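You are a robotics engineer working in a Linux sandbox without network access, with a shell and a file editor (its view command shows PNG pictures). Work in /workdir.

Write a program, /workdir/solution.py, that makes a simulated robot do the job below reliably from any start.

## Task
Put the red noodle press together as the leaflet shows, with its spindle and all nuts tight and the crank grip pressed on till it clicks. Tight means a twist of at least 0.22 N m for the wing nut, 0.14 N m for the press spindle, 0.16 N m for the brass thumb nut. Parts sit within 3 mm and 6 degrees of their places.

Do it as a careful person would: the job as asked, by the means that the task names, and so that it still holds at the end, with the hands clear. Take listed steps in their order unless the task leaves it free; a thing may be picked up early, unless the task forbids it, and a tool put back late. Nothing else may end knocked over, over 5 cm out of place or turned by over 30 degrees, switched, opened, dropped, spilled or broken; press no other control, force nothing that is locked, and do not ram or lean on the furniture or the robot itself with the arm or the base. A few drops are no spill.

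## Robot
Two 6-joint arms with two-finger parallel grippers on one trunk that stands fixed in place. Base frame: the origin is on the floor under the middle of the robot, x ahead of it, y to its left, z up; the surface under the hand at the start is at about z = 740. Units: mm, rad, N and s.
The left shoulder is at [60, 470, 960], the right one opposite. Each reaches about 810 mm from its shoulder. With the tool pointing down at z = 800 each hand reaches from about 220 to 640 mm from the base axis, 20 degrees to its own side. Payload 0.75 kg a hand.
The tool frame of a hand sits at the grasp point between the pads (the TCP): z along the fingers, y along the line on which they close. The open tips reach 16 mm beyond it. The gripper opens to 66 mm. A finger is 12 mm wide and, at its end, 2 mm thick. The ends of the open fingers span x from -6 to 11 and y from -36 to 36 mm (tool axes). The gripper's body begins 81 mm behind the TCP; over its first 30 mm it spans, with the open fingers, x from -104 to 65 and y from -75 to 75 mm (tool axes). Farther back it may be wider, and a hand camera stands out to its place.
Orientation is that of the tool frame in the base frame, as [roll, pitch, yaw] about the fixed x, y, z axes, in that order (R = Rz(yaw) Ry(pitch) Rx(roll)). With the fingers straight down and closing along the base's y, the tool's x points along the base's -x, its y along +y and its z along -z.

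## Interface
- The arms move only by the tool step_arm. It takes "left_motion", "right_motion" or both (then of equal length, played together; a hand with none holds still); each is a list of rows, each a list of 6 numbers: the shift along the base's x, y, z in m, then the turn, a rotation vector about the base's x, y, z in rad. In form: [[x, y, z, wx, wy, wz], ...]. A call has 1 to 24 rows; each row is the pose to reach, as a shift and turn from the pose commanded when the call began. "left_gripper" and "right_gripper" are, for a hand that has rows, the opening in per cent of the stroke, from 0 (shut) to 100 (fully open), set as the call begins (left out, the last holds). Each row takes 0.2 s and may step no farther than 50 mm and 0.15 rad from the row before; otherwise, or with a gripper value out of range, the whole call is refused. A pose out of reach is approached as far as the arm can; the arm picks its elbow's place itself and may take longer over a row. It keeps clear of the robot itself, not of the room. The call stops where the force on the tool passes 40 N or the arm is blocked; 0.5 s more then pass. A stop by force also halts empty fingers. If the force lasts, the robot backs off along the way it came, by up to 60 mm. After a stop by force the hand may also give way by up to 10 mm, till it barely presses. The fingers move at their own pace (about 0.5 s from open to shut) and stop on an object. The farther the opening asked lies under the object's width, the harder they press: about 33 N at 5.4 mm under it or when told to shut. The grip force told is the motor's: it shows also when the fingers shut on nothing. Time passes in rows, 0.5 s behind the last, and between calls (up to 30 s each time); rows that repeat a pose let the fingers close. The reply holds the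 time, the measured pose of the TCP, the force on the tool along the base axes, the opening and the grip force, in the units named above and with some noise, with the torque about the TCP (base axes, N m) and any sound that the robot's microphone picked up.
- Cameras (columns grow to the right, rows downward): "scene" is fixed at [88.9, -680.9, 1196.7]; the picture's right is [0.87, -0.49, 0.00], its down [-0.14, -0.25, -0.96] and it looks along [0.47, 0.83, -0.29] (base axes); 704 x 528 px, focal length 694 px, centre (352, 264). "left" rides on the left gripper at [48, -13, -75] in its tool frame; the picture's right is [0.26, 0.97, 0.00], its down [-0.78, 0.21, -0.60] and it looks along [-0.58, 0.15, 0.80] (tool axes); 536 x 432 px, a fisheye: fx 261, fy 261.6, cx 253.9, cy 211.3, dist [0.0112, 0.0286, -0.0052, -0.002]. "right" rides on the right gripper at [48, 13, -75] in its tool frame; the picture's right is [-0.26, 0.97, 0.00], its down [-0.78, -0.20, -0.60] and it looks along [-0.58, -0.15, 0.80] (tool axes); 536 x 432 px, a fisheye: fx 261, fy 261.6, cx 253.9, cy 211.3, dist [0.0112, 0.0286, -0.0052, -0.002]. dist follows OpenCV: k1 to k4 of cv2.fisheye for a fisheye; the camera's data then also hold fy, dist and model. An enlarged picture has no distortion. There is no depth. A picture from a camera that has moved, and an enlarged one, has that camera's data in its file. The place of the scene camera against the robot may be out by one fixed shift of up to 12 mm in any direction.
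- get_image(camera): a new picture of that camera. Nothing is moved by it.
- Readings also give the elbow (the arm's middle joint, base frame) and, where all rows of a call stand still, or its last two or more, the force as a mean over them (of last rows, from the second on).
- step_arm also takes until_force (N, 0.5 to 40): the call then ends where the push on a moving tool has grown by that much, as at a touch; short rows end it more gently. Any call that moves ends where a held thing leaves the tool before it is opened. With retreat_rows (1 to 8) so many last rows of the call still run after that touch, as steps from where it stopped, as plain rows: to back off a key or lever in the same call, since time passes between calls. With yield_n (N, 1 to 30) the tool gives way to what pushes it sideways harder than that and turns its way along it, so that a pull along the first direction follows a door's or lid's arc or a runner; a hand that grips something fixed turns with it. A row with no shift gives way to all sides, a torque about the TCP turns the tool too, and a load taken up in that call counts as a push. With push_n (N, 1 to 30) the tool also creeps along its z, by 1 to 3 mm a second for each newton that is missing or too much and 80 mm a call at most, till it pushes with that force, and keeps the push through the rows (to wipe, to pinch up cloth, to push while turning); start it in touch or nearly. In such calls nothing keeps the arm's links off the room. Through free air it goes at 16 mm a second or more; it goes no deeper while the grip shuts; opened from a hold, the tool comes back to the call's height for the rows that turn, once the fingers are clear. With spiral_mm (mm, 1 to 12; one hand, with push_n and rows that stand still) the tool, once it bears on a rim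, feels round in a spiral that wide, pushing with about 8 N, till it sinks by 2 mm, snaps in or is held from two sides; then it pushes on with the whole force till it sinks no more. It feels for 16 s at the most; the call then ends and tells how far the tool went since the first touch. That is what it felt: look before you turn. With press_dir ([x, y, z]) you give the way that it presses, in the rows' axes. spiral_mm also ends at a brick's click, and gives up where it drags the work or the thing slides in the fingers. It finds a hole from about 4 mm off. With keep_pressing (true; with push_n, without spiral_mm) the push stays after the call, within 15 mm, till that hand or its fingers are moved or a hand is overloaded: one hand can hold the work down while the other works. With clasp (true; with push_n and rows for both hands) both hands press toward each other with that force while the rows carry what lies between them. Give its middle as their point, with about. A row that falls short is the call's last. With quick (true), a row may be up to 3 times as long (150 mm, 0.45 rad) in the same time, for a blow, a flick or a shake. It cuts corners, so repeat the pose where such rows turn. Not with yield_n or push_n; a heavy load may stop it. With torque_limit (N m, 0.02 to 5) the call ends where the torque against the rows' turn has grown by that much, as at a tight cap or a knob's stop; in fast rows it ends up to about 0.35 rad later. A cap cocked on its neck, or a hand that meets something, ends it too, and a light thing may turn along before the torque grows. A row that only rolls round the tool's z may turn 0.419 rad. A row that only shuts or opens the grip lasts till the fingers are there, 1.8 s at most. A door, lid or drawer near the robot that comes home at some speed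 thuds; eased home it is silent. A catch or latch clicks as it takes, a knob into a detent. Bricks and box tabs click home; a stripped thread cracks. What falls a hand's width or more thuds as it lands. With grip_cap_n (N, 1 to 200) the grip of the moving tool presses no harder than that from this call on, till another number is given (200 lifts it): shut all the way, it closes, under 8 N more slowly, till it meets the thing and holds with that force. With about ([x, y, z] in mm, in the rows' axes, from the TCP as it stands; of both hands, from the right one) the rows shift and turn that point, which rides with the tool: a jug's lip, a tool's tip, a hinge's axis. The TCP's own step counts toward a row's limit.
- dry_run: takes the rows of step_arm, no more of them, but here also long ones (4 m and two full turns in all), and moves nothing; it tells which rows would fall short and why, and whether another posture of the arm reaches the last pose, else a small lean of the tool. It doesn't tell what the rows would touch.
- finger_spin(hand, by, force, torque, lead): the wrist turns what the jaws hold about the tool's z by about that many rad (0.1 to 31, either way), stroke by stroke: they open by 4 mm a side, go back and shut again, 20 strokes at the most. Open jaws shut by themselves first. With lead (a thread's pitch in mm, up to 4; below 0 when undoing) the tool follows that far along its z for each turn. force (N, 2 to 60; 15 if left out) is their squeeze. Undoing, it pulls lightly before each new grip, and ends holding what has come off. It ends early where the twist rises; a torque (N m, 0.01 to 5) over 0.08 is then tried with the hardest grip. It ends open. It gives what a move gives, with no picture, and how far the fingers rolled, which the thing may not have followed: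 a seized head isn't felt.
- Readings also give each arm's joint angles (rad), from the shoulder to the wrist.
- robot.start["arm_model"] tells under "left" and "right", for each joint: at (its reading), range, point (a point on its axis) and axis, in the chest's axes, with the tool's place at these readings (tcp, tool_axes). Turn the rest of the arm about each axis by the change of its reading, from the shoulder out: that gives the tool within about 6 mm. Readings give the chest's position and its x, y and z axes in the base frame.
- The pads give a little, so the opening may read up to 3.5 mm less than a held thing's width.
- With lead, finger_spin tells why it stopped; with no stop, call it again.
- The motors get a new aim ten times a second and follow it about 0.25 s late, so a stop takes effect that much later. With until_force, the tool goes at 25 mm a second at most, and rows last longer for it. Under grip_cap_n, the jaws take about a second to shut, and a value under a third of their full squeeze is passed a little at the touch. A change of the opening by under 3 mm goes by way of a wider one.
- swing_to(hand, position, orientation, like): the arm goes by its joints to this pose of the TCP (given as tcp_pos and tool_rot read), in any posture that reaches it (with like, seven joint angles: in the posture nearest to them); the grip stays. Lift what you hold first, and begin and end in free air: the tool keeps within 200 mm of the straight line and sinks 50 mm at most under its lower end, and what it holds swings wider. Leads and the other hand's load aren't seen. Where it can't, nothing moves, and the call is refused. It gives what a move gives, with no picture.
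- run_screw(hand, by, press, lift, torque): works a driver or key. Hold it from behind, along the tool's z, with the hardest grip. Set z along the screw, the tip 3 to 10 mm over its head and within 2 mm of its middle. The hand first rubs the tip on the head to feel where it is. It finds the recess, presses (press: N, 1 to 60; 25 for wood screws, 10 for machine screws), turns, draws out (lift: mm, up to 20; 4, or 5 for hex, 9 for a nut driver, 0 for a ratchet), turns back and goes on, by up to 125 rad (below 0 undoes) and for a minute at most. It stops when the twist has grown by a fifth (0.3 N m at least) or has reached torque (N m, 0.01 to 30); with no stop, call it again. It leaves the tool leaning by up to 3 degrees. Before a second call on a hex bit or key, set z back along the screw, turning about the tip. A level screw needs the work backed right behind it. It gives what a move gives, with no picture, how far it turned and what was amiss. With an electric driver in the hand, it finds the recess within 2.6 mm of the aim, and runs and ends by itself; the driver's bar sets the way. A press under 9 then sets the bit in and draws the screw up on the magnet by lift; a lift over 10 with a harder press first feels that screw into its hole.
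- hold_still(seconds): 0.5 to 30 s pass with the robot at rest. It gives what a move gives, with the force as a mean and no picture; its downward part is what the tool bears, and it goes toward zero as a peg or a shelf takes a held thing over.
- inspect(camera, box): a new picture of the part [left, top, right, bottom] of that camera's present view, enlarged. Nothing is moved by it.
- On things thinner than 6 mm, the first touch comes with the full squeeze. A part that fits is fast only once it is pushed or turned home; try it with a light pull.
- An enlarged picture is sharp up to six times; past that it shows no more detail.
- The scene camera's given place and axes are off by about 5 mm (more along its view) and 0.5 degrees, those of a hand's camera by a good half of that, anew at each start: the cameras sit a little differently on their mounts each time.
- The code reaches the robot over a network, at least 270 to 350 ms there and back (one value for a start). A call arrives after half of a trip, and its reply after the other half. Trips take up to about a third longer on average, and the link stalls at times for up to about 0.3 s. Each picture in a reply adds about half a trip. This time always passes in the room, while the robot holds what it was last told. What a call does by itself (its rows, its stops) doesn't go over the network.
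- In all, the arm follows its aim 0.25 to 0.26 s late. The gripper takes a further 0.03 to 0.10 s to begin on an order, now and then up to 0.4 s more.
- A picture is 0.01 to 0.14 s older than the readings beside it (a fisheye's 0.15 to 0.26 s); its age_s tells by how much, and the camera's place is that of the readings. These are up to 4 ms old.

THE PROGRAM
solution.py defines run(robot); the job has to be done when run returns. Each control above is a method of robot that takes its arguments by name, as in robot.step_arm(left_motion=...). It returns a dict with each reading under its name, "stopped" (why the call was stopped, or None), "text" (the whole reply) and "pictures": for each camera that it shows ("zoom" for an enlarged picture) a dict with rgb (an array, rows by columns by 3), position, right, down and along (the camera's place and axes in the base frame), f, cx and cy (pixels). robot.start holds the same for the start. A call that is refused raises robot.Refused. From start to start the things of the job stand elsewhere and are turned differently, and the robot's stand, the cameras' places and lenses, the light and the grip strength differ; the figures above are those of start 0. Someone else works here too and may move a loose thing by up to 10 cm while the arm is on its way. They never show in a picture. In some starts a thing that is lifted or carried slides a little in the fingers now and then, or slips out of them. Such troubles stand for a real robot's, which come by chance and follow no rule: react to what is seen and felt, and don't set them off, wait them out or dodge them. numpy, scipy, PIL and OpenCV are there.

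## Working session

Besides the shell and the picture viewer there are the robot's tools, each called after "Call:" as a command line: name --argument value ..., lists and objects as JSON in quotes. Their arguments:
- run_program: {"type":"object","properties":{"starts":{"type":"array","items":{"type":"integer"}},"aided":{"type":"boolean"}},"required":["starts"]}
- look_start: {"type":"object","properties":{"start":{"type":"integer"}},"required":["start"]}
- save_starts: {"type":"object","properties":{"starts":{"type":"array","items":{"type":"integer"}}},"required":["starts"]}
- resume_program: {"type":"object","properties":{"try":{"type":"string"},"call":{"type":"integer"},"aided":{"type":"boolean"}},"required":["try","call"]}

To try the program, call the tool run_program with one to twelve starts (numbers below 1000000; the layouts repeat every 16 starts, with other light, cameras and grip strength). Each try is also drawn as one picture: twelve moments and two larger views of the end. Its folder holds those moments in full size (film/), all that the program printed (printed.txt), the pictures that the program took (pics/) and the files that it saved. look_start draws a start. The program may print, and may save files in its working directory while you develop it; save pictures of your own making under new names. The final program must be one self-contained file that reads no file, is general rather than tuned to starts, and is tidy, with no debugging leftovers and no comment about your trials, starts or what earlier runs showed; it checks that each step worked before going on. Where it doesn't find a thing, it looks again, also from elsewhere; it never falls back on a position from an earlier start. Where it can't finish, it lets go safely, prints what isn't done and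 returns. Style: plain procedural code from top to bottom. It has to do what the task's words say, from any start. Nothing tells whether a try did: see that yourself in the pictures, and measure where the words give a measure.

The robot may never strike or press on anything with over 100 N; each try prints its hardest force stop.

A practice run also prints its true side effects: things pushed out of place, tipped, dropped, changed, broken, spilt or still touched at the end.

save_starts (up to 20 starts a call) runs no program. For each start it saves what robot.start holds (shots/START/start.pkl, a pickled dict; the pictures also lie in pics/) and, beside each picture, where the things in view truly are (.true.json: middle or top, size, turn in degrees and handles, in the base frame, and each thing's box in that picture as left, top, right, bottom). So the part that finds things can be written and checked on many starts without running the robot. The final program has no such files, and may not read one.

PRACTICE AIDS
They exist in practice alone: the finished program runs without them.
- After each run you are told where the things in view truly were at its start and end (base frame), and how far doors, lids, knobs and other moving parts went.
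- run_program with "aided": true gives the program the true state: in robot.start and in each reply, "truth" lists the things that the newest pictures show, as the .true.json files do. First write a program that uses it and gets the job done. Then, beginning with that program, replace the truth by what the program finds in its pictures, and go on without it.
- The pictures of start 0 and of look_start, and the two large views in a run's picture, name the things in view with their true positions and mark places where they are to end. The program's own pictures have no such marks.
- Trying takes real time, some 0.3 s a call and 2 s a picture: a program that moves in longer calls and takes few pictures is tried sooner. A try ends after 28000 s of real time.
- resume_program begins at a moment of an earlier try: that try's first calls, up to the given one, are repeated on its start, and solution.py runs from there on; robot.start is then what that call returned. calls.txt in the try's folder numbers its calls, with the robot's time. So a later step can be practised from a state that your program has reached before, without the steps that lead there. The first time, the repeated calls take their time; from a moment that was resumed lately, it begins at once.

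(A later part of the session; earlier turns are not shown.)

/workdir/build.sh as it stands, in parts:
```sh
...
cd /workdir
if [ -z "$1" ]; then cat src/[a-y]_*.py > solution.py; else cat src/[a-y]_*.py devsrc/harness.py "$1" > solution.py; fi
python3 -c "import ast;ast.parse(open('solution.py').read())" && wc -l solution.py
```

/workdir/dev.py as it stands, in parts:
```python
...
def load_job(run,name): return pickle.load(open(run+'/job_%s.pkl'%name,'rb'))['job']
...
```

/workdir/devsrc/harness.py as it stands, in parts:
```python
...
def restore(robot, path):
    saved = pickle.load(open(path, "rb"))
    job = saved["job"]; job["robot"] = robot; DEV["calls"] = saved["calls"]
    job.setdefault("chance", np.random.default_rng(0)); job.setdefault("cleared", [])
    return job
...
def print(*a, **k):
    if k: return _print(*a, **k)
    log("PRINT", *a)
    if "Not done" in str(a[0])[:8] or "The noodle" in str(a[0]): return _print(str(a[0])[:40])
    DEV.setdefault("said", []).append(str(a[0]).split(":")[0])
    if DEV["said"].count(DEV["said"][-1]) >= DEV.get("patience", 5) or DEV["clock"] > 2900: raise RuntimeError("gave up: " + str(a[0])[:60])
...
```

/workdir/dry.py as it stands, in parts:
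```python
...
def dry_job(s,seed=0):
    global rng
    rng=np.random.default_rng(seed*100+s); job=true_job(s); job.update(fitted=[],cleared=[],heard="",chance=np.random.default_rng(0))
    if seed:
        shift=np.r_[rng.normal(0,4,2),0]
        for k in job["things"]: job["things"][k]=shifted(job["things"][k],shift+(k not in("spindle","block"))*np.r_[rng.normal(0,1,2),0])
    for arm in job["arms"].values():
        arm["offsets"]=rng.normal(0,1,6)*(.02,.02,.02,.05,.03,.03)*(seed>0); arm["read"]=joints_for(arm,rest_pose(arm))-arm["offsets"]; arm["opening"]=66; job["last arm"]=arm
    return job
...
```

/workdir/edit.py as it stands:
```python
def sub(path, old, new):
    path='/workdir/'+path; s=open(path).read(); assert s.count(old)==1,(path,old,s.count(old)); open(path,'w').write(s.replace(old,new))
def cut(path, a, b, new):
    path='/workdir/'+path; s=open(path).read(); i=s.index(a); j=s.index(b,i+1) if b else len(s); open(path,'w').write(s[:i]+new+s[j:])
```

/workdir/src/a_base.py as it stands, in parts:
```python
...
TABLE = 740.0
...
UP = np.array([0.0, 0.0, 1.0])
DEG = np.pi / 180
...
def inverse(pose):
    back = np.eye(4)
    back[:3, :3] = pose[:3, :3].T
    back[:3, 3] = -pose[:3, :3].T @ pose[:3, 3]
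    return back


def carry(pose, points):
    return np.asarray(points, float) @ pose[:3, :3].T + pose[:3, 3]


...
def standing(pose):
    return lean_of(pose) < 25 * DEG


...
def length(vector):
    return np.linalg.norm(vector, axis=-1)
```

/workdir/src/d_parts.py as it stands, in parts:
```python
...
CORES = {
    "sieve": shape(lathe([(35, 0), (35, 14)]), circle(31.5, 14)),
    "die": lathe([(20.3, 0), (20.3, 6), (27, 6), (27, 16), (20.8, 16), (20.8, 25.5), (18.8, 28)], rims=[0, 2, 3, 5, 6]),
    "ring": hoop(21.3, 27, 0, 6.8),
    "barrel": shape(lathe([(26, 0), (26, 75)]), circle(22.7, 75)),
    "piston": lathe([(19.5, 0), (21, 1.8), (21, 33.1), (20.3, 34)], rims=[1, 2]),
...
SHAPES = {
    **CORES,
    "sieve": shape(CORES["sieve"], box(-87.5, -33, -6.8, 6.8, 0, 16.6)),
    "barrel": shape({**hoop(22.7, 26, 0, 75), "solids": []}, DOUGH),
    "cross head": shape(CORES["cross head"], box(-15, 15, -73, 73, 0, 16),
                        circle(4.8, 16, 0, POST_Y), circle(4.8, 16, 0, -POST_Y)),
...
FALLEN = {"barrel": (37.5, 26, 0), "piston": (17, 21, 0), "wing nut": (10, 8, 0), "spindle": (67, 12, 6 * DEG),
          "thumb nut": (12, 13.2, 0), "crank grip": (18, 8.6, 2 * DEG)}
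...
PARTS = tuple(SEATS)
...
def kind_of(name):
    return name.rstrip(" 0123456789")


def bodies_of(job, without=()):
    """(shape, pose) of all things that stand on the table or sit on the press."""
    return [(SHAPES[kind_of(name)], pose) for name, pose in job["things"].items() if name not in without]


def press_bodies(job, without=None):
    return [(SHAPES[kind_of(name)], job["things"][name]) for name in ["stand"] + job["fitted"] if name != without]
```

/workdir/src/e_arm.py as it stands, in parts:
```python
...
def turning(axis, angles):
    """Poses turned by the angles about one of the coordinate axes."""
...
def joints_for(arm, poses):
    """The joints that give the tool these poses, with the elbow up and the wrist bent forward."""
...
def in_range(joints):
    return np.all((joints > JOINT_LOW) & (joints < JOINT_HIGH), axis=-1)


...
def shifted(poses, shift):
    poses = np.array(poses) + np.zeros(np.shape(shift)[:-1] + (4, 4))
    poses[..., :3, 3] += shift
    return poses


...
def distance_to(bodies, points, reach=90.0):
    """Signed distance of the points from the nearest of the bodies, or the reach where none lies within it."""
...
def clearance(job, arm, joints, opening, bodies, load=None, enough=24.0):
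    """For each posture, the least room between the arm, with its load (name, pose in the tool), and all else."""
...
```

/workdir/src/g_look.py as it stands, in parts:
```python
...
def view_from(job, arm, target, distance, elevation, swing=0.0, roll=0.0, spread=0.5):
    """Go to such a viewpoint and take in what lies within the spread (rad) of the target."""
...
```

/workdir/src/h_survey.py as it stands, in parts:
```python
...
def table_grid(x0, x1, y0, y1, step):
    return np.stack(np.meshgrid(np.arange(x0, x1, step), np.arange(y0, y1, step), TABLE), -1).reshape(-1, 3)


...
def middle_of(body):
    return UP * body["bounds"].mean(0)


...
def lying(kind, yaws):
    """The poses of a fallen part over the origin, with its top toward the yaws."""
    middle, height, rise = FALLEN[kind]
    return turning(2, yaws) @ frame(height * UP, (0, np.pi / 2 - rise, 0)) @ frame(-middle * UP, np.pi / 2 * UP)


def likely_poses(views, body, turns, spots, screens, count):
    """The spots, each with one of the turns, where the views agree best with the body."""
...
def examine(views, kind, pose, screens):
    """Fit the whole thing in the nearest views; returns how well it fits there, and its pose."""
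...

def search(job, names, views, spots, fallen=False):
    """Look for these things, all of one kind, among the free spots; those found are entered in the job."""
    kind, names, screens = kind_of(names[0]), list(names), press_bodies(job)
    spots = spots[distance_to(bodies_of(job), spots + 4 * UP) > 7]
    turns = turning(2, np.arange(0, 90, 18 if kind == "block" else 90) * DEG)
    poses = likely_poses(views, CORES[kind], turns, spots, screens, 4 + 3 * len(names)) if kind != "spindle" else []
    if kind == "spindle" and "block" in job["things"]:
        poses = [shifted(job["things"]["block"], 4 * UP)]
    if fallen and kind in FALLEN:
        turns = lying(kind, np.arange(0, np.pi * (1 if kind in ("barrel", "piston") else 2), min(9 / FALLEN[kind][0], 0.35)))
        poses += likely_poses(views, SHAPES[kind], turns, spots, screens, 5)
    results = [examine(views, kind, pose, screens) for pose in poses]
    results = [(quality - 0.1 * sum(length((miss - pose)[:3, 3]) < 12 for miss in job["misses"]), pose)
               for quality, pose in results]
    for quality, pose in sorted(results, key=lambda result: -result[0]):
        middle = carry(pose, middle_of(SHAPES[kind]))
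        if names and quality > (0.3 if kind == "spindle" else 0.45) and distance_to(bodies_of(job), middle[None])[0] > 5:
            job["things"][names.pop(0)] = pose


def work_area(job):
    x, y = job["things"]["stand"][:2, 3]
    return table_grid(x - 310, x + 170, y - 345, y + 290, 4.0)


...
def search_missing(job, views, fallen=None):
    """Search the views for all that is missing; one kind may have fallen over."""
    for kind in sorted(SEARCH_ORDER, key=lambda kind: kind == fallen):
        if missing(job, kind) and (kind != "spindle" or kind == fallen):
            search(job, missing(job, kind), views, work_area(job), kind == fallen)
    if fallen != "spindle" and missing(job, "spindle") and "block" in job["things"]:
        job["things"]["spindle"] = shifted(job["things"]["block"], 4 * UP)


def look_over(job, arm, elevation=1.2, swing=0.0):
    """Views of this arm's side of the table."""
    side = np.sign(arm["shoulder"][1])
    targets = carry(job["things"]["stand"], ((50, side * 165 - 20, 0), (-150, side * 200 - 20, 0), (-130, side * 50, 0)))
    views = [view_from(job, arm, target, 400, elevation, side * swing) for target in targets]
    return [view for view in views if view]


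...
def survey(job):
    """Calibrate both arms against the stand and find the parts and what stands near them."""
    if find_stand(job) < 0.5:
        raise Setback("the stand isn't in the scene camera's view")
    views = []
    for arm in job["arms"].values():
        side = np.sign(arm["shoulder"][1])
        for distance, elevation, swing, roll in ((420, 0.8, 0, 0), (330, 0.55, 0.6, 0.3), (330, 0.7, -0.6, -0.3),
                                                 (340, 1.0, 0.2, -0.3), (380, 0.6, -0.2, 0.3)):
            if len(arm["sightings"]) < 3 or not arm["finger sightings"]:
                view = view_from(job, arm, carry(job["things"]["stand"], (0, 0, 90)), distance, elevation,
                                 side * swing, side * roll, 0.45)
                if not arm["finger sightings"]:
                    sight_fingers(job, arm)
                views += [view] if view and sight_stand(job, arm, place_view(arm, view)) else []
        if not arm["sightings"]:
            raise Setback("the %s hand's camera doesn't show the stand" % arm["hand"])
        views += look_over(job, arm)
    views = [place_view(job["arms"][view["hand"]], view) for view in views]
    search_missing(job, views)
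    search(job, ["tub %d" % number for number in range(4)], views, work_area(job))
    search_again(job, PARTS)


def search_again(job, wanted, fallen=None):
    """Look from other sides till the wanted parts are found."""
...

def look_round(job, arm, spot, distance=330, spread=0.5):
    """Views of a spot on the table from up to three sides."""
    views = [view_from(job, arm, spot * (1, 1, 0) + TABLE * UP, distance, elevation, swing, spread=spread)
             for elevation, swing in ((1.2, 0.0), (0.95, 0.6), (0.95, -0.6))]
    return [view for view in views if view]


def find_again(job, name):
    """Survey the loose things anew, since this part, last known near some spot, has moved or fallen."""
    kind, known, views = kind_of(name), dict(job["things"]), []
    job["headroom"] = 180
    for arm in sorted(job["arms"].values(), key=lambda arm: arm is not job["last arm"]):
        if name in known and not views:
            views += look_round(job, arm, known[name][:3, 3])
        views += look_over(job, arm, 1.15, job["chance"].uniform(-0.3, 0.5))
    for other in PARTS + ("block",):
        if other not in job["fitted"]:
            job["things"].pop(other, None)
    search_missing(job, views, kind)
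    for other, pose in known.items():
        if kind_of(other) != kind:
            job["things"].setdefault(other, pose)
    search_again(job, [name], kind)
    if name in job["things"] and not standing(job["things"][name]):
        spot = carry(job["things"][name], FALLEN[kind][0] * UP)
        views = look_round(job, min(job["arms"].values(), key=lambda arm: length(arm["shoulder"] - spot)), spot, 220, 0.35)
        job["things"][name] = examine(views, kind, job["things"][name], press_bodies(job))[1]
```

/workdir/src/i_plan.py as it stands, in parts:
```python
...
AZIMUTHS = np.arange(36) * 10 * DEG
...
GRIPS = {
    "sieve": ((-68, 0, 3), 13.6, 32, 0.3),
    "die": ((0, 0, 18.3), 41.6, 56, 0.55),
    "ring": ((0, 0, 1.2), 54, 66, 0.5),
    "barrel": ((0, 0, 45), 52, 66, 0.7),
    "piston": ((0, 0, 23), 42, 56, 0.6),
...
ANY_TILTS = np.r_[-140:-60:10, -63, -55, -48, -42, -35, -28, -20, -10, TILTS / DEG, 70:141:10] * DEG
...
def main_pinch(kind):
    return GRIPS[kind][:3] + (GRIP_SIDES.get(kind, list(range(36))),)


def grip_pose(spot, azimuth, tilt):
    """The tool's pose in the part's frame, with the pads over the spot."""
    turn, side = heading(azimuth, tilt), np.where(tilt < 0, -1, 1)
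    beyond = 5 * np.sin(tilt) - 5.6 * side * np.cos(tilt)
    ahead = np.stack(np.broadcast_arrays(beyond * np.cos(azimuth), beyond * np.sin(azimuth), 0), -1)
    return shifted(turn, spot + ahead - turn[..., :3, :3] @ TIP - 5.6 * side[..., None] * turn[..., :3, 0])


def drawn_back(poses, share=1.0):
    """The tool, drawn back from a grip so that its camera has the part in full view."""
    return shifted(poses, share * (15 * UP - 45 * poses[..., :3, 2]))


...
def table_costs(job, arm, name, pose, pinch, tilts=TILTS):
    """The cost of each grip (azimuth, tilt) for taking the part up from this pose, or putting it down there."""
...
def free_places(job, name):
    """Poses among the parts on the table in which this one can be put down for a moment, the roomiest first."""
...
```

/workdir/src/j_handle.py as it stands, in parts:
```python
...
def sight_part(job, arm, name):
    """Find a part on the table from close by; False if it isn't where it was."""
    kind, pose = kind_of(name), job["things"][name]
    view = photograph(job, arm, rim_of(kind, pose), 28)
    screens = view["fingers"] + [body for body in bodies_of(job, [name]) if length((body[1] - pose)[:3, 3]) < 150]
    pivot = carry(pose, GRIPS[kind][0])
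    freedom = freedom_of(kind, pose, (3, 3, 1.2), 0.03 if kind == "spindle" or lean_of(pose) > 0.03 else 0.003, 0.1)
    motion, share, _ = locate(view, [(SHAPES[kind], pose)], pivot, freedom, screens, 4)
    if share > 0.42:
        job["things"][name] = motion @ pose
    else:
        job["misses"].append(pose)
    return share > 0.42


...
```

```bash
cd /workdir; python3 - <<'E'
from edit import *
sub('devsrc/harness.py','''job.setdefault("cleared", [])''','''job.setdefault("cleared", []); job.setdefault("misses", [])
    for arm in job["arms"].values(): arm.setdefault("sightings", [])''')
sub('dry.py','job.update(fitted=[],cleared=[],','job.update(fitted=[],cleared=[],misses=[],')
E
cat > /tmp/ly.py <<'E'
from dev import *
for run,name in (('runs/026_start73','barrel'),('runs/026_start78','barrel'),('runs/026_start65','piston')):
    job=load_job(run,'found0'+name); p=job['things'][name]; st=job['things']['stand']
    print(run,name,(inverse(st)@p)[:3,3],p[:3,2],p[:3,0])
    mid=carry(p,middle_of(SHAPES[name]))
    print({k:int(length((v[:3,3]-mid)[:2])) for k,v in job['things'].items() if length((v[:3,3]-mid)[:2])<150})
    for h,arm in job['arms'].items():
        for alone in (0,1):
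            j={**job,'things':{k:v for k,v in job['things'].items() if k in('stand',name)}} if alone else job
            c=table_costs(j,arm,name,p,main_pinch(name),ANY_TILTS)
            print(h,alone,[(int(AZIMUTHS[a]/DEG+.5),int(round(ANY_TILTS[t]/DEG)),round(c[a,t],1)) for a,t in zip(*np.nonzero(np.isfinite(c)))][:30])
        stops=free_places(job,name)
        print(' stops',len(stops),[sorted(set(np.round(ANY_TILTS[np.isfinite(table_costs(job,arm,name,s,main_pinch(name),ANY_TILTS)).any(0)]/DEG).astype(int))) for s in stops[:3]])
E
python3 - < /tmp/ly.py
```

```text
runs/026_start73 barrel [-221.1  -104.72   26.  ] [-1.   -0.09  0.  ] [ 0.09 -1.   -0.  ]
{'thumb nut': 129, 'crank grip': 114, 'wing nut 1': 47, 'wing nut 2': 136, 'barrel': 37}
left 0 [(80, -140, np.float64(4.9)), (80, -130, np.float64(0.8)), (80, -120, np.float64(0.7)), (80, -110, np.float64(0.7)), (80, -100, np.float64(0.7)), (80, -90, np.float64(1.8)), (90, -130, np.float64(0.8)), (90, -120, np.float64(0.7)), (90, -110, np.float64(0.7)), (90, -100, np.float64(0.7)), (90, -90, np.float64(1.0)), (100, -130, np.float64(1.2)), (100, -120, np.float64(0.7)), (100, -110, np.float64(0.7)), (100, -100, np.float64(0.7)), (100, -90, np.float64(1.0)), (260, 80, np.float64(0.7)), (260, 90, np.float64(0.7)), (260, 100, np.float64(0.8)), (260, 110, np.float64(0.8)), (260, 120, np.float64(0.8)), (260, 130, np.float64(0.9)), (260, 140, np.float64(1.1)), (270, 80, np.float64(0.7)), (270, 90, np.float64(0.7)), (270, 100, np.float64(0.8)), (270, 110, np.float64(0.8)), (270, 120, np.float64(0.8)), (270, 130, np.float64(0.9)), (270, 140, np.float64(0.9))]
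left 1 [(80, -140, np.float64(1.0)), (80, -130, np.float64(0.8)), (80, -120, np.float64(0.7)), (80, -110, np.float64(0.7)), (80, -100, np.float64(0.7)), (80, -90, np.float64(1.8)), (90, -140, np.float64(0.8)), (90, -130, np.float64(0.8)), (90, -120, np.float64(0.7)), (90, -110, np.float64(0.7)), (90, -100, np.float64(0.7)), (90, -90, np.float64(1.0)), (100, -140, np.float64(0.8)), (100, -130, np.float64(0.8)), (100, -120, np.float64(0.7)), (100, -110, np.float64(0.7)), (100, -100, np.float64(0.7)), (100, -90, np.float64(1.0)), (260, 80, np.float64(0.7)), (260, 90, np.float64(0.7)), (260, 100, np.float64(0.8)), (260, 110, np.float64(0.8)), (260, 120, np.float64(0.8)), (260, 130, np.float64(0.9)), (260, 140, np.float64(1.1)), (270, 80, np.float64(0.7)), (270, 90, np.float64(0.7)), (270, 100, np.float64(0.8)), (270, 110, np.float64(0.8)), (270, 120, np.float64(0.8))]
 stops 9 [[np.int64(-63), np.int64(-55), np.int64(-48), np.int64(-42), np.int64(-35), np.int64(-28), np.int64(-20), np.int64(-10), np.int64(0), np.int64(10), np.int64(20), np.int64(28), np.int64(35), np.int64(42), np.int64(48), np.int64(55), np.int64(63)], [np.int64(-63), np.int64(-55), np.int64(-48), np.int64(-42), np.int64(-35), np.int64(-28), np.int64(-20), np.int64(-10), np.int64(0), np.int64(10), np.int64(20), np.int64(28), np.int64(35), np.int64(42), np.int64(48), np.int64(55)], [np.int64(-63), np.int64(-55), np.int64(-48), np.int64(-42), np.int64(-35), np.int64(-28), np.int64(-20), np.int64(-10), np.int64(0), np.int64(10), np.int64(20), np.int64(28), np.int64(35), np.int64(42), np.int64(48), np.int64(55), np.int64(63)]]
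right 0 [(80, -110, np.float64(1.1)), (80, -100, np.float64(0.8)), (80, -90, np.float64(0.9)), (90, -100, np.float64(1.7)), (90, -90, np.float64(1.2)), (260, 80, np.float64(0.8)), (260, 90, np.float64(0.8)), (260, 100, np.float64(0.8)), (260, 110, np.float64(1.1)), (270, 80, np.float64(0.8)), (270, 90, np.float64(1.0)), (270, 100, np.float64(1.6)), (280, 80, np.float64(1.8))]
right 1 [(80, -110, np.float64(1.1)), (80, -100, np.float64(0.8)), (80, -90, np.float64(0.9)), (90, -100, np.float64(1.7)), (90, -90, np.float64(1.2)), (260, 80, np.float64(0.8)), (260, 90, np.float64(0.8)), (260, 100, np.float64(0.8)), (260, 110, np.float64(1.1)), (270, 80, np.float64(0.8)), (270, 90, np.float64(1.0)), (270, 100, np.float64(1.6)), (280, 80, np.float64(1.8))]
 stops 9 [[np.int64(-48), np.int64(-42), np.int64(-35), np.int64(-28), np.int64(-20), np.int64(-10), np.int64(0), np.int64(10), np.int64(20), np.int64(28), np.int64(35), np.int64(42), np.int64(48), np.int64(55), np.int64(63)], [], []]
runs/026_start78 barrel [-161.98  146.03   26.  ] [ 0.1  -0.99  0.  ] [ 0.99  0.1  -0.  ]
{'cross head': 106, 'ring': 67, 'die': 53, 'barrel': 37}
left 0 []
left 1 [(80, -140, np.float64(0.9)), (80, -130, np.float64(0.9)), (80, -120, np.float64(0.8)), (80, -110, np.float64(0.8)), (80, -100, np.float64(0.8)), (80, -90, np.float64(0.8)), (80, -80, np.float64(0.8)), (80, -70, np.float64(0.8)), (80, -63, np.float64(1.0)), (80, -55, np.float64(1.8)), (90, -140, np.float64(1.0)), (90, -130, np.float64(1.0)), (90, -120, np.float64(1.1)), (90, -110, np.float64(0.9)), (90, -100, np.float64(0.8)), (90, -90, np.float64(0.8)), (90, -80, np.float64(0.8)), (90, -70, np.float64(0.8)), (90, -63, np.float64(0.9)), (90, -55, np.float64(1.2)), (100, -140, np.float64(1.0)), (100, -130, np.float64(1.2)), (100, -110, np.float64(1.4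)), (100, -100, np.float64(1.0)), (100, -90, np.float64(0.8)), (100, -80, np.float64(0.9)), (260, 63, np.float64(1.0)), (260, 70, np.float64(0.7)), (260, 80, np.float64(0.7)), (260, 90, np.float64(0.7))]
 stops 8 [[np.int64(-55), np.int64(-48), np.int64(-42), np.int64(-35), np.int64(-28), np.int64(-20), np.int64(20), np.int64(28), np.int64(35), np.int64(42), np.int64(48), np.int64(55), np.int64(63)], [np.int64(-63), np.int64(-55), np.int64(-48), np.int64(-42), np.int64(-35), np.int64(-28), np.int64(-20), np.int64(-10), np.int64(0), np.int64(10), np.int64(20), np.int64(28), np.int64(35), np.int64(42), np.int64(48), np.int64(55), np.int64(63)], [np.int64(-63), np.int64(-55), np.int64(-48), np.int64(-42), np.int64(-35), np.int64(-28), np.int64(-20), np.int64(-10), np.int64(0), np.int64(10), np.int64(20), np.int64(28), np.int64(35), np.int64(42), np.int64(48), np.int64(55), np.int64(63)]]
right 0 []
right 1 [(80, -55, np.float64(1.2)), (80, -48, np.float64(1.0)), (80, -42, np.float64(0.9)), (80, -35, np.float64(0.9)), (80, -28, np.float64(1.0)), (90, -63, np.float64(1.2)), (90, -55, np.float64(0.9)), (90, -48, np.float64(0.9)), (90, -42, np.float64(0.9)), (90, -35, np.float64(1.0)), (90, -28, np.float64(1.0)), (100, -70, np.float64(1.2)), (100, -63, np.float64(0.8)), (100, -55, np.float64(0.9)), (100, -48, np.float64(1.1)), (100, -42, np.float64(1.2)), (100, -35, np.float64(1.2)), (100, -28, np.float64(1.2)), (260, 35, np.float64(2.3)), (260, 42, np.float64(0.9)), (260, 48, np.float64(1.0)), (260, 55, np.float64(1.2)), (270, 35, np.float64(1.5)), (270, 42, np.float64(0.9)), (270, 48, np.float64(0.9)), (270, 55, np.float64(0.9)), (270, 63, np.float64(1.2)), (280, 35, np.float64(2.5)), (280, 42, np.float64(1.2)), (280, 48, np.float64(1.1))]
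 stops 8 [[np.int64(-48), np.int64(-42), np.int64(-35), np.int64(-28), np.int64(-20), np.int64(-10), np.int64(0), np.int64(10), np.int64(20), np.int64(28), np.int64(35), np.int64(42), np.int64(48), np.int64(55), np.int64(63)], [np.int64(-63), np.int64(-55), np.int64(-48), np.int64(48), np.int64(55), np.int64(63)], [np.int64(-63), np.int64(-55), np.int64(-48), np.int64(-42), np.int64(-35), np.int64(35), np.int64(42), np.int64(48), np.int64(55), np.int64(63)]]
runs/026_start65 piston [-168.67  133.82   21.  ] [0.65 0.76 0.  ] [-0.76  0.65 -0.  ]
{'cross head': 82, 'ring': 104, 'die': 89, 'barrel': 88, 'wing nut 1': 75, 'piston': 16}
left 0 [(80, -140, np.float64(0.8)), (80, -130, np.float64(0.8)), (80, -120, np.float64(0.7)), (80, -110, np.float64(0.7)), (80, -100, np.float64(0.7)), (80, -90, np.float64(0.7)), (80, -80, np.float64(0.8)), (90, -140, np.float64(0.8)), (90, -130, np.float64(0.8)), (90, -120, np.float64(0.7)), (90, -110, np.float64(0.7)), (90, -100, np.float64(0.7)), (90, -90, np.float64(0.7)), (90, -80, np.float64(0.7)), (100, -140, np.float64(0.9)), (100, -130, np.float64(0.8)), (100, -120, np.float64(0.7)), (100, -110, np.float64(0.7)), (100, -100, np.float64(0.7)), (100, -90, np.float64(0.7)), (100, -80, np.float64(0.7)), (100, -70, np.float64(3.6)), (260, 80, np.float64(0.8)), (260, 90, np.float64(0.8)), (260, 100, np.float64(0.8)), (260, 110, np.float64(0.8)), (260, 120, np.float64(0.8)), (260, 130, np.float64(0.9)), (260, 140, np.float64(1.0)), (270, 80, np.float64(0.7))]
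left 1 [(80, -140, np.float64(0.8)), (80, -130, np.float64(0.8)), (80, -120, np.float64(0.7)), (80, -110, np.float64(0.7)), (80, -100, np.float64(0.7)), (80, -90, np.float64(0.7)), (80, -80, np.float64(0.8)), (80, -70, np.float64(0.8)), (80, -63, np.float64(0.8)), (80, -55, np.float64(0.9)), (80, -48, np.float64(1.1)), (90, -140, np.float64(0.8)), (90, -130, np.float64(0.8)), (90, -120, np.float64(0.7)), (90, -110, np.float64(0.7)), (90, -100, np.float64(0.7)), (90, -90, np.float64(0.7)), (90, -80, np.float64(0.7)), (90, -70, np.float64(0.8)), (90, -63, np.float64(0.8)), (90, -55, np.float64(0.8)), (90, -48, np.float64(0.8)), (100, -140, np.float64(0.9)), (100, -130, np.float64(0.8)), (100, -120, np.float64(0.7)), (100, -110, np.float64(0.7)), (100, -100, np.float64(0.7)), (100, -90, np.float64(0.7)), (100, -80, np.float64(0.7)), (100, -70, np.float64(0.8))]
 stops 7 [[np.int64(-55), np.int64(-48), np.int64(-42), np.int64(-35), np.int64(-28), np.int64(-20), np.int64(-10), np.int64(0), np.int64(10), np.int64(20), np.int64(28), np.int64(35), np.int64(42), np.int64(48), np.int64(55), np.int64(63)], [np.int64(-48), np.int64(48)], [np.int64(-55), np.int64(-48), np.int64(42), np.int64(48), np.int64(55), np.int64(63)]]
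right 0 [(80, -140, np.float64(1.5)), (80, -130, np.float64(1.0)), (80, -120, np.float64(1.1)), (90, -130, np.float64(1.2)), (90, -120, np.float64(1.0)), (100, -130, np.float64(1.5)), (260, 120, np.float64(1.1)), (260, 130, np.float64(0.9)), (260, 140, np.float64(1.2)), (270, 120, np.float64(0.9)), (270, 130, np.float64(1.1)), (280, 120, np.float64(0.8)), (280, 130, np.float64(1.3))]
right 1 [(80, -140, np.float64(1.5)), (80, -130, np.float64(1.0)), (80, -120, np.float64(1.1)), (90, -130, np.float64(1.2)), (90, -120, np.float64(1.0)), (100, -130, np.float64(1.5)), (260, 120, np.float64(1.1)), (260, 130, np.float64(0.9)), (260, 140, np.float64(1.2)), (270, 120, np.float64(0.9)), (270, 130, np.float64(1.1)), (280, 120, np.float64(0.8)), (280, 130, np.float64(1.3))]
 stops 7 [[np.int64(-55), np.int64(-48), np.int64(-42), np.int64(-35), np.int64(-28), np.int64(-20), np.int64(20), np.int64(28), np.int64(35), np.int64(42), np.int64(48), np.int64(55), np.int64(63)], [np.int64(-55), np.int64(-48), np.int64(-42), np.int64(-35), np.int64(-28), np.int64(-20), np.int64(-10), np.int64(0), np.int64(10), np.int64(20), np.int64(28), np.int64(35), np.int64(42), np.int64(48), np.int64(55), np.int64(63)], [np.int64(-55), np.int64(-48), np.int64(-42), np.int64(-35), np.int64(-28), np.int64(-20), np.int64(-10), np.int64(0), np.int64(10), np.int64(20), np.int64(28), np.int64(35), np.int64(42), np.int64(48), np.int64(55), np.int64(63)]]
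```

```bash
cd /workdir; cat > /tmp/ly.py <<'E'
from dev import *
for run,name in (('runs/026_start73','barrel'),('runs/026_start65','piston')):
    job=load_job(run,'found0'+name); p=job['things'][name]; st=job['things']['stand']
    print(run,p[:3,3],[a['shoulder'] for a in job['arms'].values()])
    for h,arm in job['arms'].items():
        for az,t in ((260,70),(260,63),(270,55),(270,42),(90,-63),(90,-48)):
            g=p@grip_pose(GRIPS[name][0],az*DEG,np.array(t*DEG))
            q=joints_for(arm,np.stack([g,drawn_back(g)]))
            print(h,az,t,g[:3,2],q[0],in_range(q),clearance(job,arm,q,GRIPS[name][2],bodies_of(job)),clearance(job,arm,q,GRIPS[name][2],[]))
E
python3 - < /tmp/ly.py
```

```text
runs/026_start73 [295.67  72.   766.  ] [array([ 60., 470., 960.]), array([  60., -470.,  960.])]
left 260 70 [ 0.33  0.19 -0.93] [-1.32  0.67  1.62  0.44  1.01  1.49] [ True  True] [-4.47 15.81] [-4.47 15.81]
left 260 63 [ 0.44  0.2  -0.88] [-1.37  0.68  1.65  0.58  1.02  1.35] [ True  True] [-20.58   8.79] [-20.58   8.79]
left 270 55 [ 0.57  0.05 -0.82] [-1.42  0.63  1.81  0.85  0.87  1.  ] [ True  True] [-37.9   -1.54] [-37.9   -1.54]
left 270 42 [ 0.74  0.07 -0.67] [-1.51  0.72  1.8   1.06  1.02  0.77] [ True  True] [-72.5  -27.39] [-72.5  -27.39]
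left 90 -63 [ 0.45  0.04 -0.89] [-1.35  0.6   1.8   0.67  0.81 -1.94] [ True  True] [-26.09   6.4 ] [-26.09   6.4 ]
left 90 -48 [ 0.67  0.06 -0.74] [-1.46  0.67  1.81  0.97  0.94 -2.27] [ True  True] [-47.82  -8.13] [-47.82  -8.13]
right 260 70 [ 0.33  0.19 -0.93] [ 1.35  0.81  1.34 -0.41  0.76 -1.59] [ True  True] [-5.65 14.55] [-5.65 14.55]
right 260 63 [ 0.44  0.2  -0.88] [ 1.39  0.81  1.37 -0.62  0.75 -1.39] [ True  True] [-21.68   7.49] [-21.68   7.49]
right 270 55 [ 0.57  0.05 -0.82] [ 1.46  0.92  1.21 -0.73  1.01 -1.38] [ True  True] [-38.35  -1.92] [-38.35  -1.92]
right 270 42 [ 0.74  0.07 -0.67] [ 1.52  0.96  1.24 -1.    1.07 -1.15] [ True  True] [-72.5  -27.39] [-72.5  -27.39]
right 90 -63 [ 0.45  0.04 -0.89] [ 1.4   0.9   1.17 -0.54  1.01  1.59] [ True  True] [-26.43   6.4 ] [-26.43   6.4 ]
right 90 -48 [ 0.67  0.06 -0.74] [ 1.49  0.93  1.23 -0.87  1.03  1.88] [ True  True] [-50.17  -8.13] [-50.17  -8.13]
runs/026_start65 [347.26 104.93 761.  ] [array([ 60., 470., 960.]), array([  60., -470.,  960.])]
left 260 70 [-0.1  -0.37 -0.93] [-0.67  0.6   1.8  -0.59  0.67 -1.05] [ True  True] [ 0.06 23.33] [17.28 24.  ]
left 260 63 [-0.18 -0.45 -0.88] [-0.62  0.63  1.78 -0.75  0.75 -0.88] [ True  True] [-5.82 16.28] [16.9 24. ]
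left 270 55 [-0.37 -0.44 -0.82] [-0.57  0.74  1.61 -0.73  1.03 -0.97] [ True  True] [-10.75   4.6 ] [21.69 23.94]
left 270 42 [-0.48 -0.57 -0.67] [-0.5   0.83  1.56 -0.9   1.18 -0.81] [ True  True] [-18.19  -6.82] [19.5  -2.09]
left 90 -63 [-0.29 -0.35 -0.89] [-0.64  0.69  1.63 -0.59  0.95  2.02] [ True  True] [-4.65 12.28] [22. 24.]
left 90 -48 [-0.43 -0.51 -0.74] [-0.54  0.77  1.59 -0.83  1.1   2.26] [ True  True] [-17.15  -1.3 ] [21.54 11.57]
right 260 70 [-0.1  -0.37 -0.93] [ 1.12  1.38  0.2  -0.08  1.95  0.27] [False False] [ 8.79 24.  ] [18.22 24.  ]
right 260 63 [-0.18 -0.45 -0.88] [ 1.11  1.39  0.2  -0.05  2.05  0.28] [False False] [10.8 24. ] [20.23 24.  ]
right 270 55 [-0.37 -0.44 -0.82] [1.06 1.41 0.2  0.13 2.13 0.23] [False False] [12.86 24.  ] [24. 24.]
right 270 42 [-0.48 -0.57 -0.67] [1.05 1.45 0.2  0.19 2.32 0.26] [False False] [17.95 24.  ] [24. 24.]
right 90 -63 [-0.29 -0.35 -0.89] [ 1.07  1.39  0.2   0.1   2.02 -2.91] [False False] [ 4.58 24.  ] [24. 24.]
right 90 -48 [-0.43 -0.51 -0.74] [ 1.06  1.43  0.2   0.16  2.24 -2.9 ] [False False] [21.61 24.  ] [24. 24.]
```

```bash
cd /workdir; for s in 65 68 73 76 78; do echo "## $s"; grep -E "examine|DROP|TRUE|find_again|NO MOVE|SETBACK" runs/026_start$s/log.txt | cut -c1-150 | awk '{$2=""; print}' | head -60; done 2>/dev/null | cut -c1-120 | head -170
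```

```text
## 65
42  DROP barrel 0 50
46  TRUE barrel ['([428.0, 173.0, 777.0], 50.0, 0)']
66  examine barrel 0.62 [433.0, 165.9, 740.0] [0.0, 0.0, 0.0]
66  examine barrel 0.51 [598.3, 165.7, 766.0] [0.9, 126.9, 126.9] LYING
66  examine barrel 0.48 [235.0, -264.2, 766.0] [69.5, 68.9, 68.9] LYING
66  examine barrel 0.49 [544.5, 166.1, 766.0] [0.3, 127.1, 127.1] LYING
66  find_again barrel [433.0, 165.9, 740.0] [0.0, 0.0, 0.0]
80  DROP piston 1 62
84  TRUE piston ['([353.0, 124.0, 761.0], 140.0, 90)']
103  examine piston 0.61 [346.2, 105.2, 761.0] [38.8, 103.3, 103.3] LYING
110  examine piston 0.63 [347.3, 104.9, 761.0] [38.3, 103.8, 103.8] LYING
110  find_again piston [347.3, 104.9, 761.0] [38.3, 103.8, 103.8]
110  NO MOVE piston
122  DROP crank grip 1 62
126  TRUE crank grip ['([275.0, 22.0, 748.0], 147.0, 88)']
145  examine crank grip 0.39 [440.0, 248.8, 740.0] [0.0, 0.0, 0.0]
145  examine crank grip 0.39 [483.8, 248.8, 740.0] [0.0, 0.0, -0.0]
145  examine crank grip 0.43 [463.9, 248.5, 740.0] [0.0, 0.0, 0.0]
145  examine crank grip 0.64 [270.0, 1.5, 748.0] [31.4, 106.5, 110.3] LYING
145  examine crank grip 0.39 [574.5, 247.2, 748.0] [67.3, -68.6, -71.0] LYING
152  examine crank grip 0.63 [269.6, 1.5, 748.0] [30.8, 107.0, 110.8] LYING
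152  find_again crank grip [269.6, 1.5, 748.0] [30.8, 107.0, 110.8]
176  TRUE crank grip ['([313.0, 143.0, 758.0], -20.0, 0)']
188  DROP wing nut 1 0 -50
192  TRUE wing nut ['([335.0, 51.0, 751.0], 131.0, 0)', '([359.0, -200.0, 751.0], -40.0, 0)']
211  examine wing nut 0.60 [339.9, 44.2, 740.0] [0.0, 0.0, 130.6]
211  examine wing nut 0.68 [358.9, -205.1, 740.0] [0.0, 0.0, 140.2]
211  find_again wing nut 1 [358.9, -205.1, 740.0] [0.0, 0.0, 140.2]
223  DROP thumb nut 0 -50
227  TRUE thumb nut ['([353.0, -160.0, 750.0], 174.0, 180)']
246  examine thumb nut 0.48 [353.2, -167.5, 740.0] [0.0, 0.0, 31.3]
246  find_again thumb nut [353.2, -167.5, 740.0] [0.0, 0.0, 31.3]
## 68
92  DROP barrel 0 50
96  TRUE barrel ['([408.0, 171.0, 777.0], 71.0, 0)']
116  examine barrel 0.58 [410.8, 173.2, 740.0] [0.0, 0.0, 0.0]
116  find_again barrel [410.8, 173.2, 740.0] [0.0, 0.0, 0.0]
129  DROP piston 1 50
133  TRUE piston ['([294.0, 240.0, 757.0], 24.0, 0)']
152  examine piston 0.81 [295.0, 239.6, 740.0] [0.0, 0.0, 0.0]
152  examine piston 0.40 [296.4, 225.8, 761.0] [6.2, -124.4, -124.4] LYING
152  find_again piston [295.0, 239.6, 740.0] [0.0, 0.0, 0.0]
162  DROP crank grip 0 50
166  TRUE crank grip ['([388.0, -68.0, 748.0], -48.0, 87)']
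186  examine crank grip 0.57 [379.2, -77.6, 748.0] [41.7, 98.2, 101.7] LYING
186  examine crank grip 0.46 [296.3, 262.6, 748.0] [5.9, -122.2, -126.5] LYING
193  examine crank grip 0.61 [379.3, -77.7, 748.0] [41.6, 98.3, 101.7] LYING
193  find_again crank grip [379.3, -77.7, 748.0] [41.6, 98.3, 101.7]
219  TRUE crank grip ['([322.0, -85.0, 758.0], 136.0, 0)']
234  DROP wing nut 1 1 50
238  TRUE wing nut ['([319.0, -159.0, 748.0], -52.0, 90)', '([488.0, -94.0, 751.0], -84.0, 0)']
257  examine wing nut 0.50 [492.0, -89.2, 740.0] [0.0, 0.0, 86.7]
257  examine wing nut 0.41 [322.3, -157.3, 740.0] [0.0, 0.0, 86.0]
257  find_again wing nut 1 [492.0, -89.2, 740.0] [0.0, 0.0, 86.7]
269  DROP thumb nut 0 -50
273  TRUE thumb nut ['([386.0, -108.0, 753.0], 38.0, 90)']
292  examine thumb nut 0.44 [390.7, -105.0, 740.0] [0.0, 0.0, 7.3]
292  examine thumb nut 0.66 [397.3, -113.2, 753.2] [31.3, -105.0, -102.8] LYING
299  examine thumb nut 0.68 [397.4, -113.5, 753.2] [17.1, -103.2, -92.1] LYING
299  find_again thumb nut [397.4, -113.5, 753.2] [17.1, -103.2, -92.1]
321  TRUE thumb nut ['([442.0, -141.0, 750.0], -166.0, 0)']
## 73
44  DROP barrel 0 50
48  TRUE barrel ['([252.0, 67.0, 765.0], -84.0, 91)']
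68  examine barrel 0.71 [221.2, 64.1, 766.0] [66.4, 73.5, 73.5] LYING
68  examine barrel 0.44 [241.9, 273.1, 766.0] [68.9, 69.8, 69.8] LYING
68  examine barrel 0.41 [596.9, 167.3, 766.0] [36.1, 105.5, 105.5] LYING
75  examine barrel 0.66 [295.7, 72.0, 766.0] [71.8, -65.3, -65.3] LYING
75  find_again barrel [295.7, 72.0, 766.0] [71.8, -65.3, -65.3]
75  NO MOVE barrel
89  DROP piston 0 -50
93  TRUE piston ['([263.0, -11.0, 757.0], -126.0, 0)']
113  examine piston 0.74 [269.8, -9.7, 740.0] [0.0, 0.0, 0.0]
113  find_again piston [269.8, -9.7, 740.0] [0.0, 0.0, 0.0]
123  DROP crank grip 0 50
127  TRUE crank grip ['([327.0, 42.0, 748.0], -33.0, 88)']
146  examine crank grip 0.56 [324.2, 27.3, 748.0] [30.8, 106.9, 110.7] LYING
146  examine crank grip 0.51 [661.9, 188.8, 748.0] [11.3, -119.4, -123.6] LYING
153  examine crank grip 0.60 [324.3, 28.0, 748.0] [31.0, 106.8, 110.6] LYING
153  find_again crank grip [324.3, 28.0, 748.0] [31.0, 106.8, 110.6]
175  TRUE crank grip ['([330.0, 326.0, 758.0], 102.0, 0)']
186  DROP wing nut 1 0 50
190  TRUE wing nut ['([284.0, 103.0, 751.0], -44.0, 0)', '([337.0, 30.0, 751.0], -42.0, 0)']
210  examine wing nut 0.50 [290.7, 104.1, 740.0] [0.0, 0.0, 116.3]
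210  examine wing nut 0.56 [343.1, 30.9, 740.0] [0.0, 0.0, 133.8]
210  find_again wing nut 1 [343.1, 30.9, 740.0] [0.0, 0.0, 133.8]
222  DROP thumb nut 1 -62
226  TRUE thumb nut ['([318.0, 27.0, 753.0], -9.0, 50)']
247  examine thumb nut 0.38 [317.5, 38.4, 753.2] [87.7, 23.9, 24.3] LYING
255  examine thumb nut 0.48 [323.9, 26.7, 740.0] [0.0, 0.0, 15.6]
255  find_again thumb nut [323.9, 26.7, 740.0] [0.0, 0.0, 15.6]
## 76
43  DROP barrel 0 50
47  TRUE barrel ['([374.0, 127.0, 777.0], -173.0, 0)']
67  examine barrel 0.64 [376.6, 129.5, 740.0] [0.0, 0.0, 0.0]
67  examine barrel 0.48 [546.1, 146.9, 766.0] [31.3, 109.2, 109.2] LYING
67  find_again barrel [376.6, 129.5, 740.0] [0.0, 0.0, 0.0]
81  DROP piston 0 50
85  TRUE piston ['([217.0, 110.0, 757.0], 108.0, 0)']
104  examine piston 0.63 [218.4, 110.5, 740.0] [0.0, 0.0, 0.0]
104  examine piston 0.40 [382.5, 465.5, 761.0] [1.7, 126.5, 126.5] LYING
104  examine piston 0.42 [219.0, 480.6, 761.0] [69.1, -69.5, -69.5] LYING
104  find_again piston [218.4, 110.5, 740.0] [0.0, 0.0, 0.0]
107  SETBACK outer crank grip the crank grip was no longer where it had been
120  DROP wing nut 1 1 -62
124  TRUE wing nut ['([265.0, 60.0, 748.0], 149.0, 90)', '([320.0, 68.0, 751.0], 18.0, 0)']
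143  examine wing nut 0.64 [322.5, 69.4, 740.0] [0.0, 0.0, 17.1]
143  examine wing nut 0.52 [270.7, 73.5, 748.0] [84.1, -33.4, -14.2] LYING
143  find_again wing nut 1 [322.5, 69.4, 740.0] [0.0, 0.0, 17.1]
156  DROP thumb nut 1 -50
160  TRUE thumb nut ['([309.0, 111.0, 753.0], -151.0, 52)']
179  examine thumb nut 0.43 [321.9, 113.6, 753.2] [70.7, -67.7, -68.6] LYING
188  examine thumb nut 0.40 [321.2, 116.9, 753.2] [77.3, -55.5, -56.5] LYING
197  examine thumb nut 0.40 [304.7, 114.3, 740.0] [0.0, 0.0, 37.1]
197  examine thumb nut 0.48 [302.5, 106.5, 753.2] [40.8, 99.7, 97.6] LYING
204  find_again thumb nut [318.9, 120.9, 753.1] [86.8, -33.3, -43.7]
204  NO MOVE thumb nut
## 78
58  DROP barrel 0 50
62  TRUE barrel ['([353.0, 136.0, 766.0], -175.0, 90)']
82  examine barrel 0.56 [343.5, 176.1, 766.0] [89.9, 4.6, 4.6] LYING
89  examine barrel 0.57 [343.7, 176.3, 766.0] [89.9, 4.5, 4.5] LYING
89  find_again barrel [343.7, 176.3, 766.0] [89.9, 4.5, 4.5]
89  NO MOVE barrel
102  DROP piston 1 62
106  TRUE piston ['([409.0, 169.0, 760.0], 85.0, 92)']
125  examine piston 0.61 [387.1, 172.8, 761.0] [70.9, 66.7, 66.7] LYING
132  examine piston 0.55 [387.4, 173.1, 761.0] [71.2, 66.1, 66.1] LYING
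132  find_again piston [387.4, 173.1, 761.0] [71.2, 66.1, 66.1]
152  TRUE piston ['([273.0, 177.0, 757.0], -38.0, 0)']
165  DROP crank grip 0 50
169  TRUE crank grip ['([362.0, -170.0, 8.0], -99.0, 87)']
188  examine crank grip 0.45 [435.1, 309.7, 748.0] [67.3, 68.5, 71.0] LYING
188  examine crank grip 0.40 [598.7, 310.9, 748.0] [68.0, -67.6, -70.0] LYING
214  examine crank grip 0.41 [486.0, -76.0, 740.0] [0.0, 0.0, -0.0]
232  examine crank grip 0.44 [489.1, -160.8, 740.0] [0.0, 0.0, -0.0]
232  examine crank grip 0.43 [425.4, 317.9, 740.0] [0.0, 0.0, -0.0]
232  examine crank grip 0.43 [671.8, 269.7, 748.0] [8.6, -120.8, -125.1] LYING
241  examine crank grip 0.43 [489.8, -69.1, 748.0] [76.8, -51.3, -53.1] LYING
241  find_again crank grip None
241  SETBACK crank grip not found
254  examine crank grip 0.43 [346.0, 310.0, 748.0] [67.1, -68.9, -71.3] LYING
254  examine crank grip 0.38 [401.8, 310.6, 748.0] [67.9, -67.6, -70.0] LYING
271  examine crank grip 0.40 [491.8, -172.2, 740.0] [0.0, 0.0, -0.0]
271  examine crank grip 0.41 [434.3, -91.1, 748.0] [87.8, -6.1, -6.3] LYING
298  examine crank grip 0.42 [424.1, 317.4, 740.0] [0.0, 0.0, 0.0]
298  examine crank grip 0.39 [388.9, 319.6, 740.0] [0.0, 0.0, -0.0]
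298  examine crank grip 0.45 [487.7, -157.5, 740.0] [0.0, 0.0, 0.0]
298  examine crank grip 0.40 [673.6, 269.7, 748.0] [9.0, -120.6, -124.9] LYING
298  examine crank grip 0.42 [496.0, -96.4, 748.0] [29.4, 108.0, 111.8] LYING
298  find_again crank grip [487.7, -157.5, 740.0] [0.0, 0.0, 0.0]
310  DROP wing nut 1 0 -50
314  TRUE wing nut ['([358.0, -171.0, 751.0], -141.0, 0)', '([458.0, -90.0, 751.0], 171.0, 0)']
333  examine wing nut 0.69 [356.1, -168.3, 740.0] [0.0, 0.0, 39.9]
333  examine wing nut 0.65 [456.2, -85.9, 740.0] [0.0, 0.0, 172.5]
333  find_again wing nut 1 [356.1, -168.3, 740.0] [0.0, 0.0, 39.9]
345  DROP thumb nut 0 -50
349  TRUE thumb nut ['([371.0, -90.0, 753.0], -157.0, 90)']
368  examine thumb nut 0.46 [368.6, -84.9, 740.0] [0.0, 0.0, 22.3]
368  examine thumb nut 0.69 [372.7, -96.2, 753.1] [28.3, -114.1, -116.1] LYING
375  examine thumb nut 0.73 [372.4, -96.3, 753.1] [44.1, -116.3, -125.2] LYING
375  find_again thumb nut [372.4, -96.3, 753.1] [44.1, -116.3, -125.2]
395  TRUE thumb nut ['([271.0, -163.0, 750.0], 59.0, 0)']
```

```bash
cd /workdir; python3 - <<'E'
from edit import *
cut('src/h_survey.py','def search(job, names','def work_area','''def candidates(job, kind, views, spots, fallen, count):
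    """(quality, pose) for the likeliest places of such a thing among the free spots."""
    screens = press_bodies(job)
    spots = spots[distance_to(bodies_of(job), spots + 4 * UP) > 7]
    turns = turning(2, np.arange(0, 90, 18 if kind == "block" else 90) * DEG)
    poses = likely_poses(views, CORES[kind], turns, spots, screens, count) if kind != "spindle" else []
    if kind == "spindle" and "block" in job["things"]:
        poses = [shifted(job["things"]["block"], 4 * UP)]
    if fallen and kind in FALLEN:
        turns = lying(kind, np.arange(0, np.pi * (1 if kind in ("barrel", "piston") else 2), min(9 / FALLEN[kind][0], 0.35)))
        poses += likely_poses(views, SHAPES[kind], turns, spots, screens, min(count, 5))
    return [examine(views, kind, pose, screens) for pose in poses]


def look_round(job, arm, spot, distance=330, spread=0.5):
    """Views of a spot on the table from up to three sides."""
    views = [view_from(job, arm, spot * (1, 1, 0) + TABLE * UP, distance, elevation, swing, spread=spread)
             for elevation, swing in ((1.2, 0.0), (0.95, 0.6), (0.95, -0.6))]
    return [view for view in views if view]


def look_closer(job, kind, quality, pose, fallen):
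    """Judge a doubtful candidate anew in enlarged views; returns its quality and pose."""
    spot = carry(pose, middle_of(SHAPES[kind]))
    for arm in sorted(job["arms"].values(), key=lambda arm: length(arm["shoulder"] - spot) - 100 * (arm is job["last arm"])):
        views = look_round(job, arm, spot, 280, 0.38 if kind in ("sieve", "cross head", "spindle") else 0.3)
        if views:
            near = table_grid(spot[0] - 24, spot[0] + 25, spot[1] - 24, spot[1] + 25, 3.0)
            results = [examine(views, kind, pose, press_bodies(job))] + candidates(job, kind, views, near, fallen, 2)
            closer, pose = max(results, key=lambda result: result[0])
            return max(closer, (quality + closer) / 2), pose
    return quality, pose


def search(job, names, views, spots, fallen=False, closer=False):
    """Look for these things, all of one kind, among the free spots; those found are entered in the job."""
    kind, names, looks = kind_of(names[0]), list(names), len(names) + 2
    results = [(quality - 0.1 * sum(missed == kind and length((place - pose)[:3, 3]) < 12 for missed, place in job["misses"])
                + 0.15 * (kind == "spindle" and standing(pose)), pose)
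               for quality, pose in candidates(job, kind, views, spots, fallen, 4 + 3 * len(names))]
    for quality, pose in sorted(results, key=lambda result: -result[0]):
        middle = carry(pose, middle_of(SHAPES[kind]))
        if not names or not looks or quality < 0.3 or distance_to(bodies_of(job), middle[None])[0] < 5:
            continue
        if closer and (not standing(pose) or (quality < 0.54 and kind != "spindle")):
            (quality, pose), looks = look_closer(job, kind, quality, pose, fallen), looks - 1
            job["misses"] += [(kind, pose)] * int(quality <= 0.45)
        if quality > 0.45:
            job["things"][names.pop(0)] = pose


''')
sub('src/h_survey.py','''views, work_area(job), kind == fallen)''','''views, work_area(job), kind == fallen, True)''')
sub('src/h_survey.py','''    search(job, ["tub %d" % number for number in range(4)], views, work_area(job))
''','''    spots = work_area(job)
    search(job, ["tub %d" % number for number in range(4)], views, spots[spots[:, 1] < spots[0, 1] + 80])
''')
cut('src/h_survey.py','''def look_round(job, arm, spot, distance=330, spread=0.5):
    """Views of a spot on the table from up to three sides."""
    views = [view_from(job, arm, spot * (1, 1, 0) + TABLE * UP, distance, elevation, swing, spread=spread)
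             for elevation, swing in ((1.2, 0.0), (0.95, 0.6), (0.95, -0.6))]
    return [view for view in views if view]


def find_again''',None,'''def find_again(job, name):
    """Search anew for a part that has moved or fallen, and for other loose things that have left their places."""
    known, views, job["headroom"] = dict(job["things"]), [], 180
    for arm in sorted(job["arms"].values(), key=lambda arm: arm is not job["last arm"]):
        if name in known and not views:
            views += look_round(job, arm, known[name][:3, 3])
        views += look_over(job, arm, 1.15, job["chance"].uniform(-0.3, 0.5))
    job["things"].pop(name, None)
    for other in set(job["things"]) & set(PARTS + ("block",)) - {"spindle", *job["fitted"]}:
        if 0 != examine(views, kind_of(other), known[other], press_bodies(job))[0] < 0.3:
            del job["things"][other]
    if "block" not in job["things"] and "spindle" not in job["fitted"]:
        job["things"].pop("spindle", None)
    search_missing(job, views, kind_of(name))
    search_again(job, [name], kind_of(name))
    for other in set(known) - {name}:
        job["things"].setdefault(other, known[other])


''')
sub('src/j_handle.py','job["misses"].append(pose)','job["misses"].append((kind, pose))')
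E
grep -n "def look_round" src/*.py; grep -n '"last arm"' src/f_move.py
```

```text
src/h_survey.py:163:def look_round(job, arm, spot, distance=330, spread=0.5):
54:    path, job["last arm"] = np.reshape(path, (-1, 6)), arm
```

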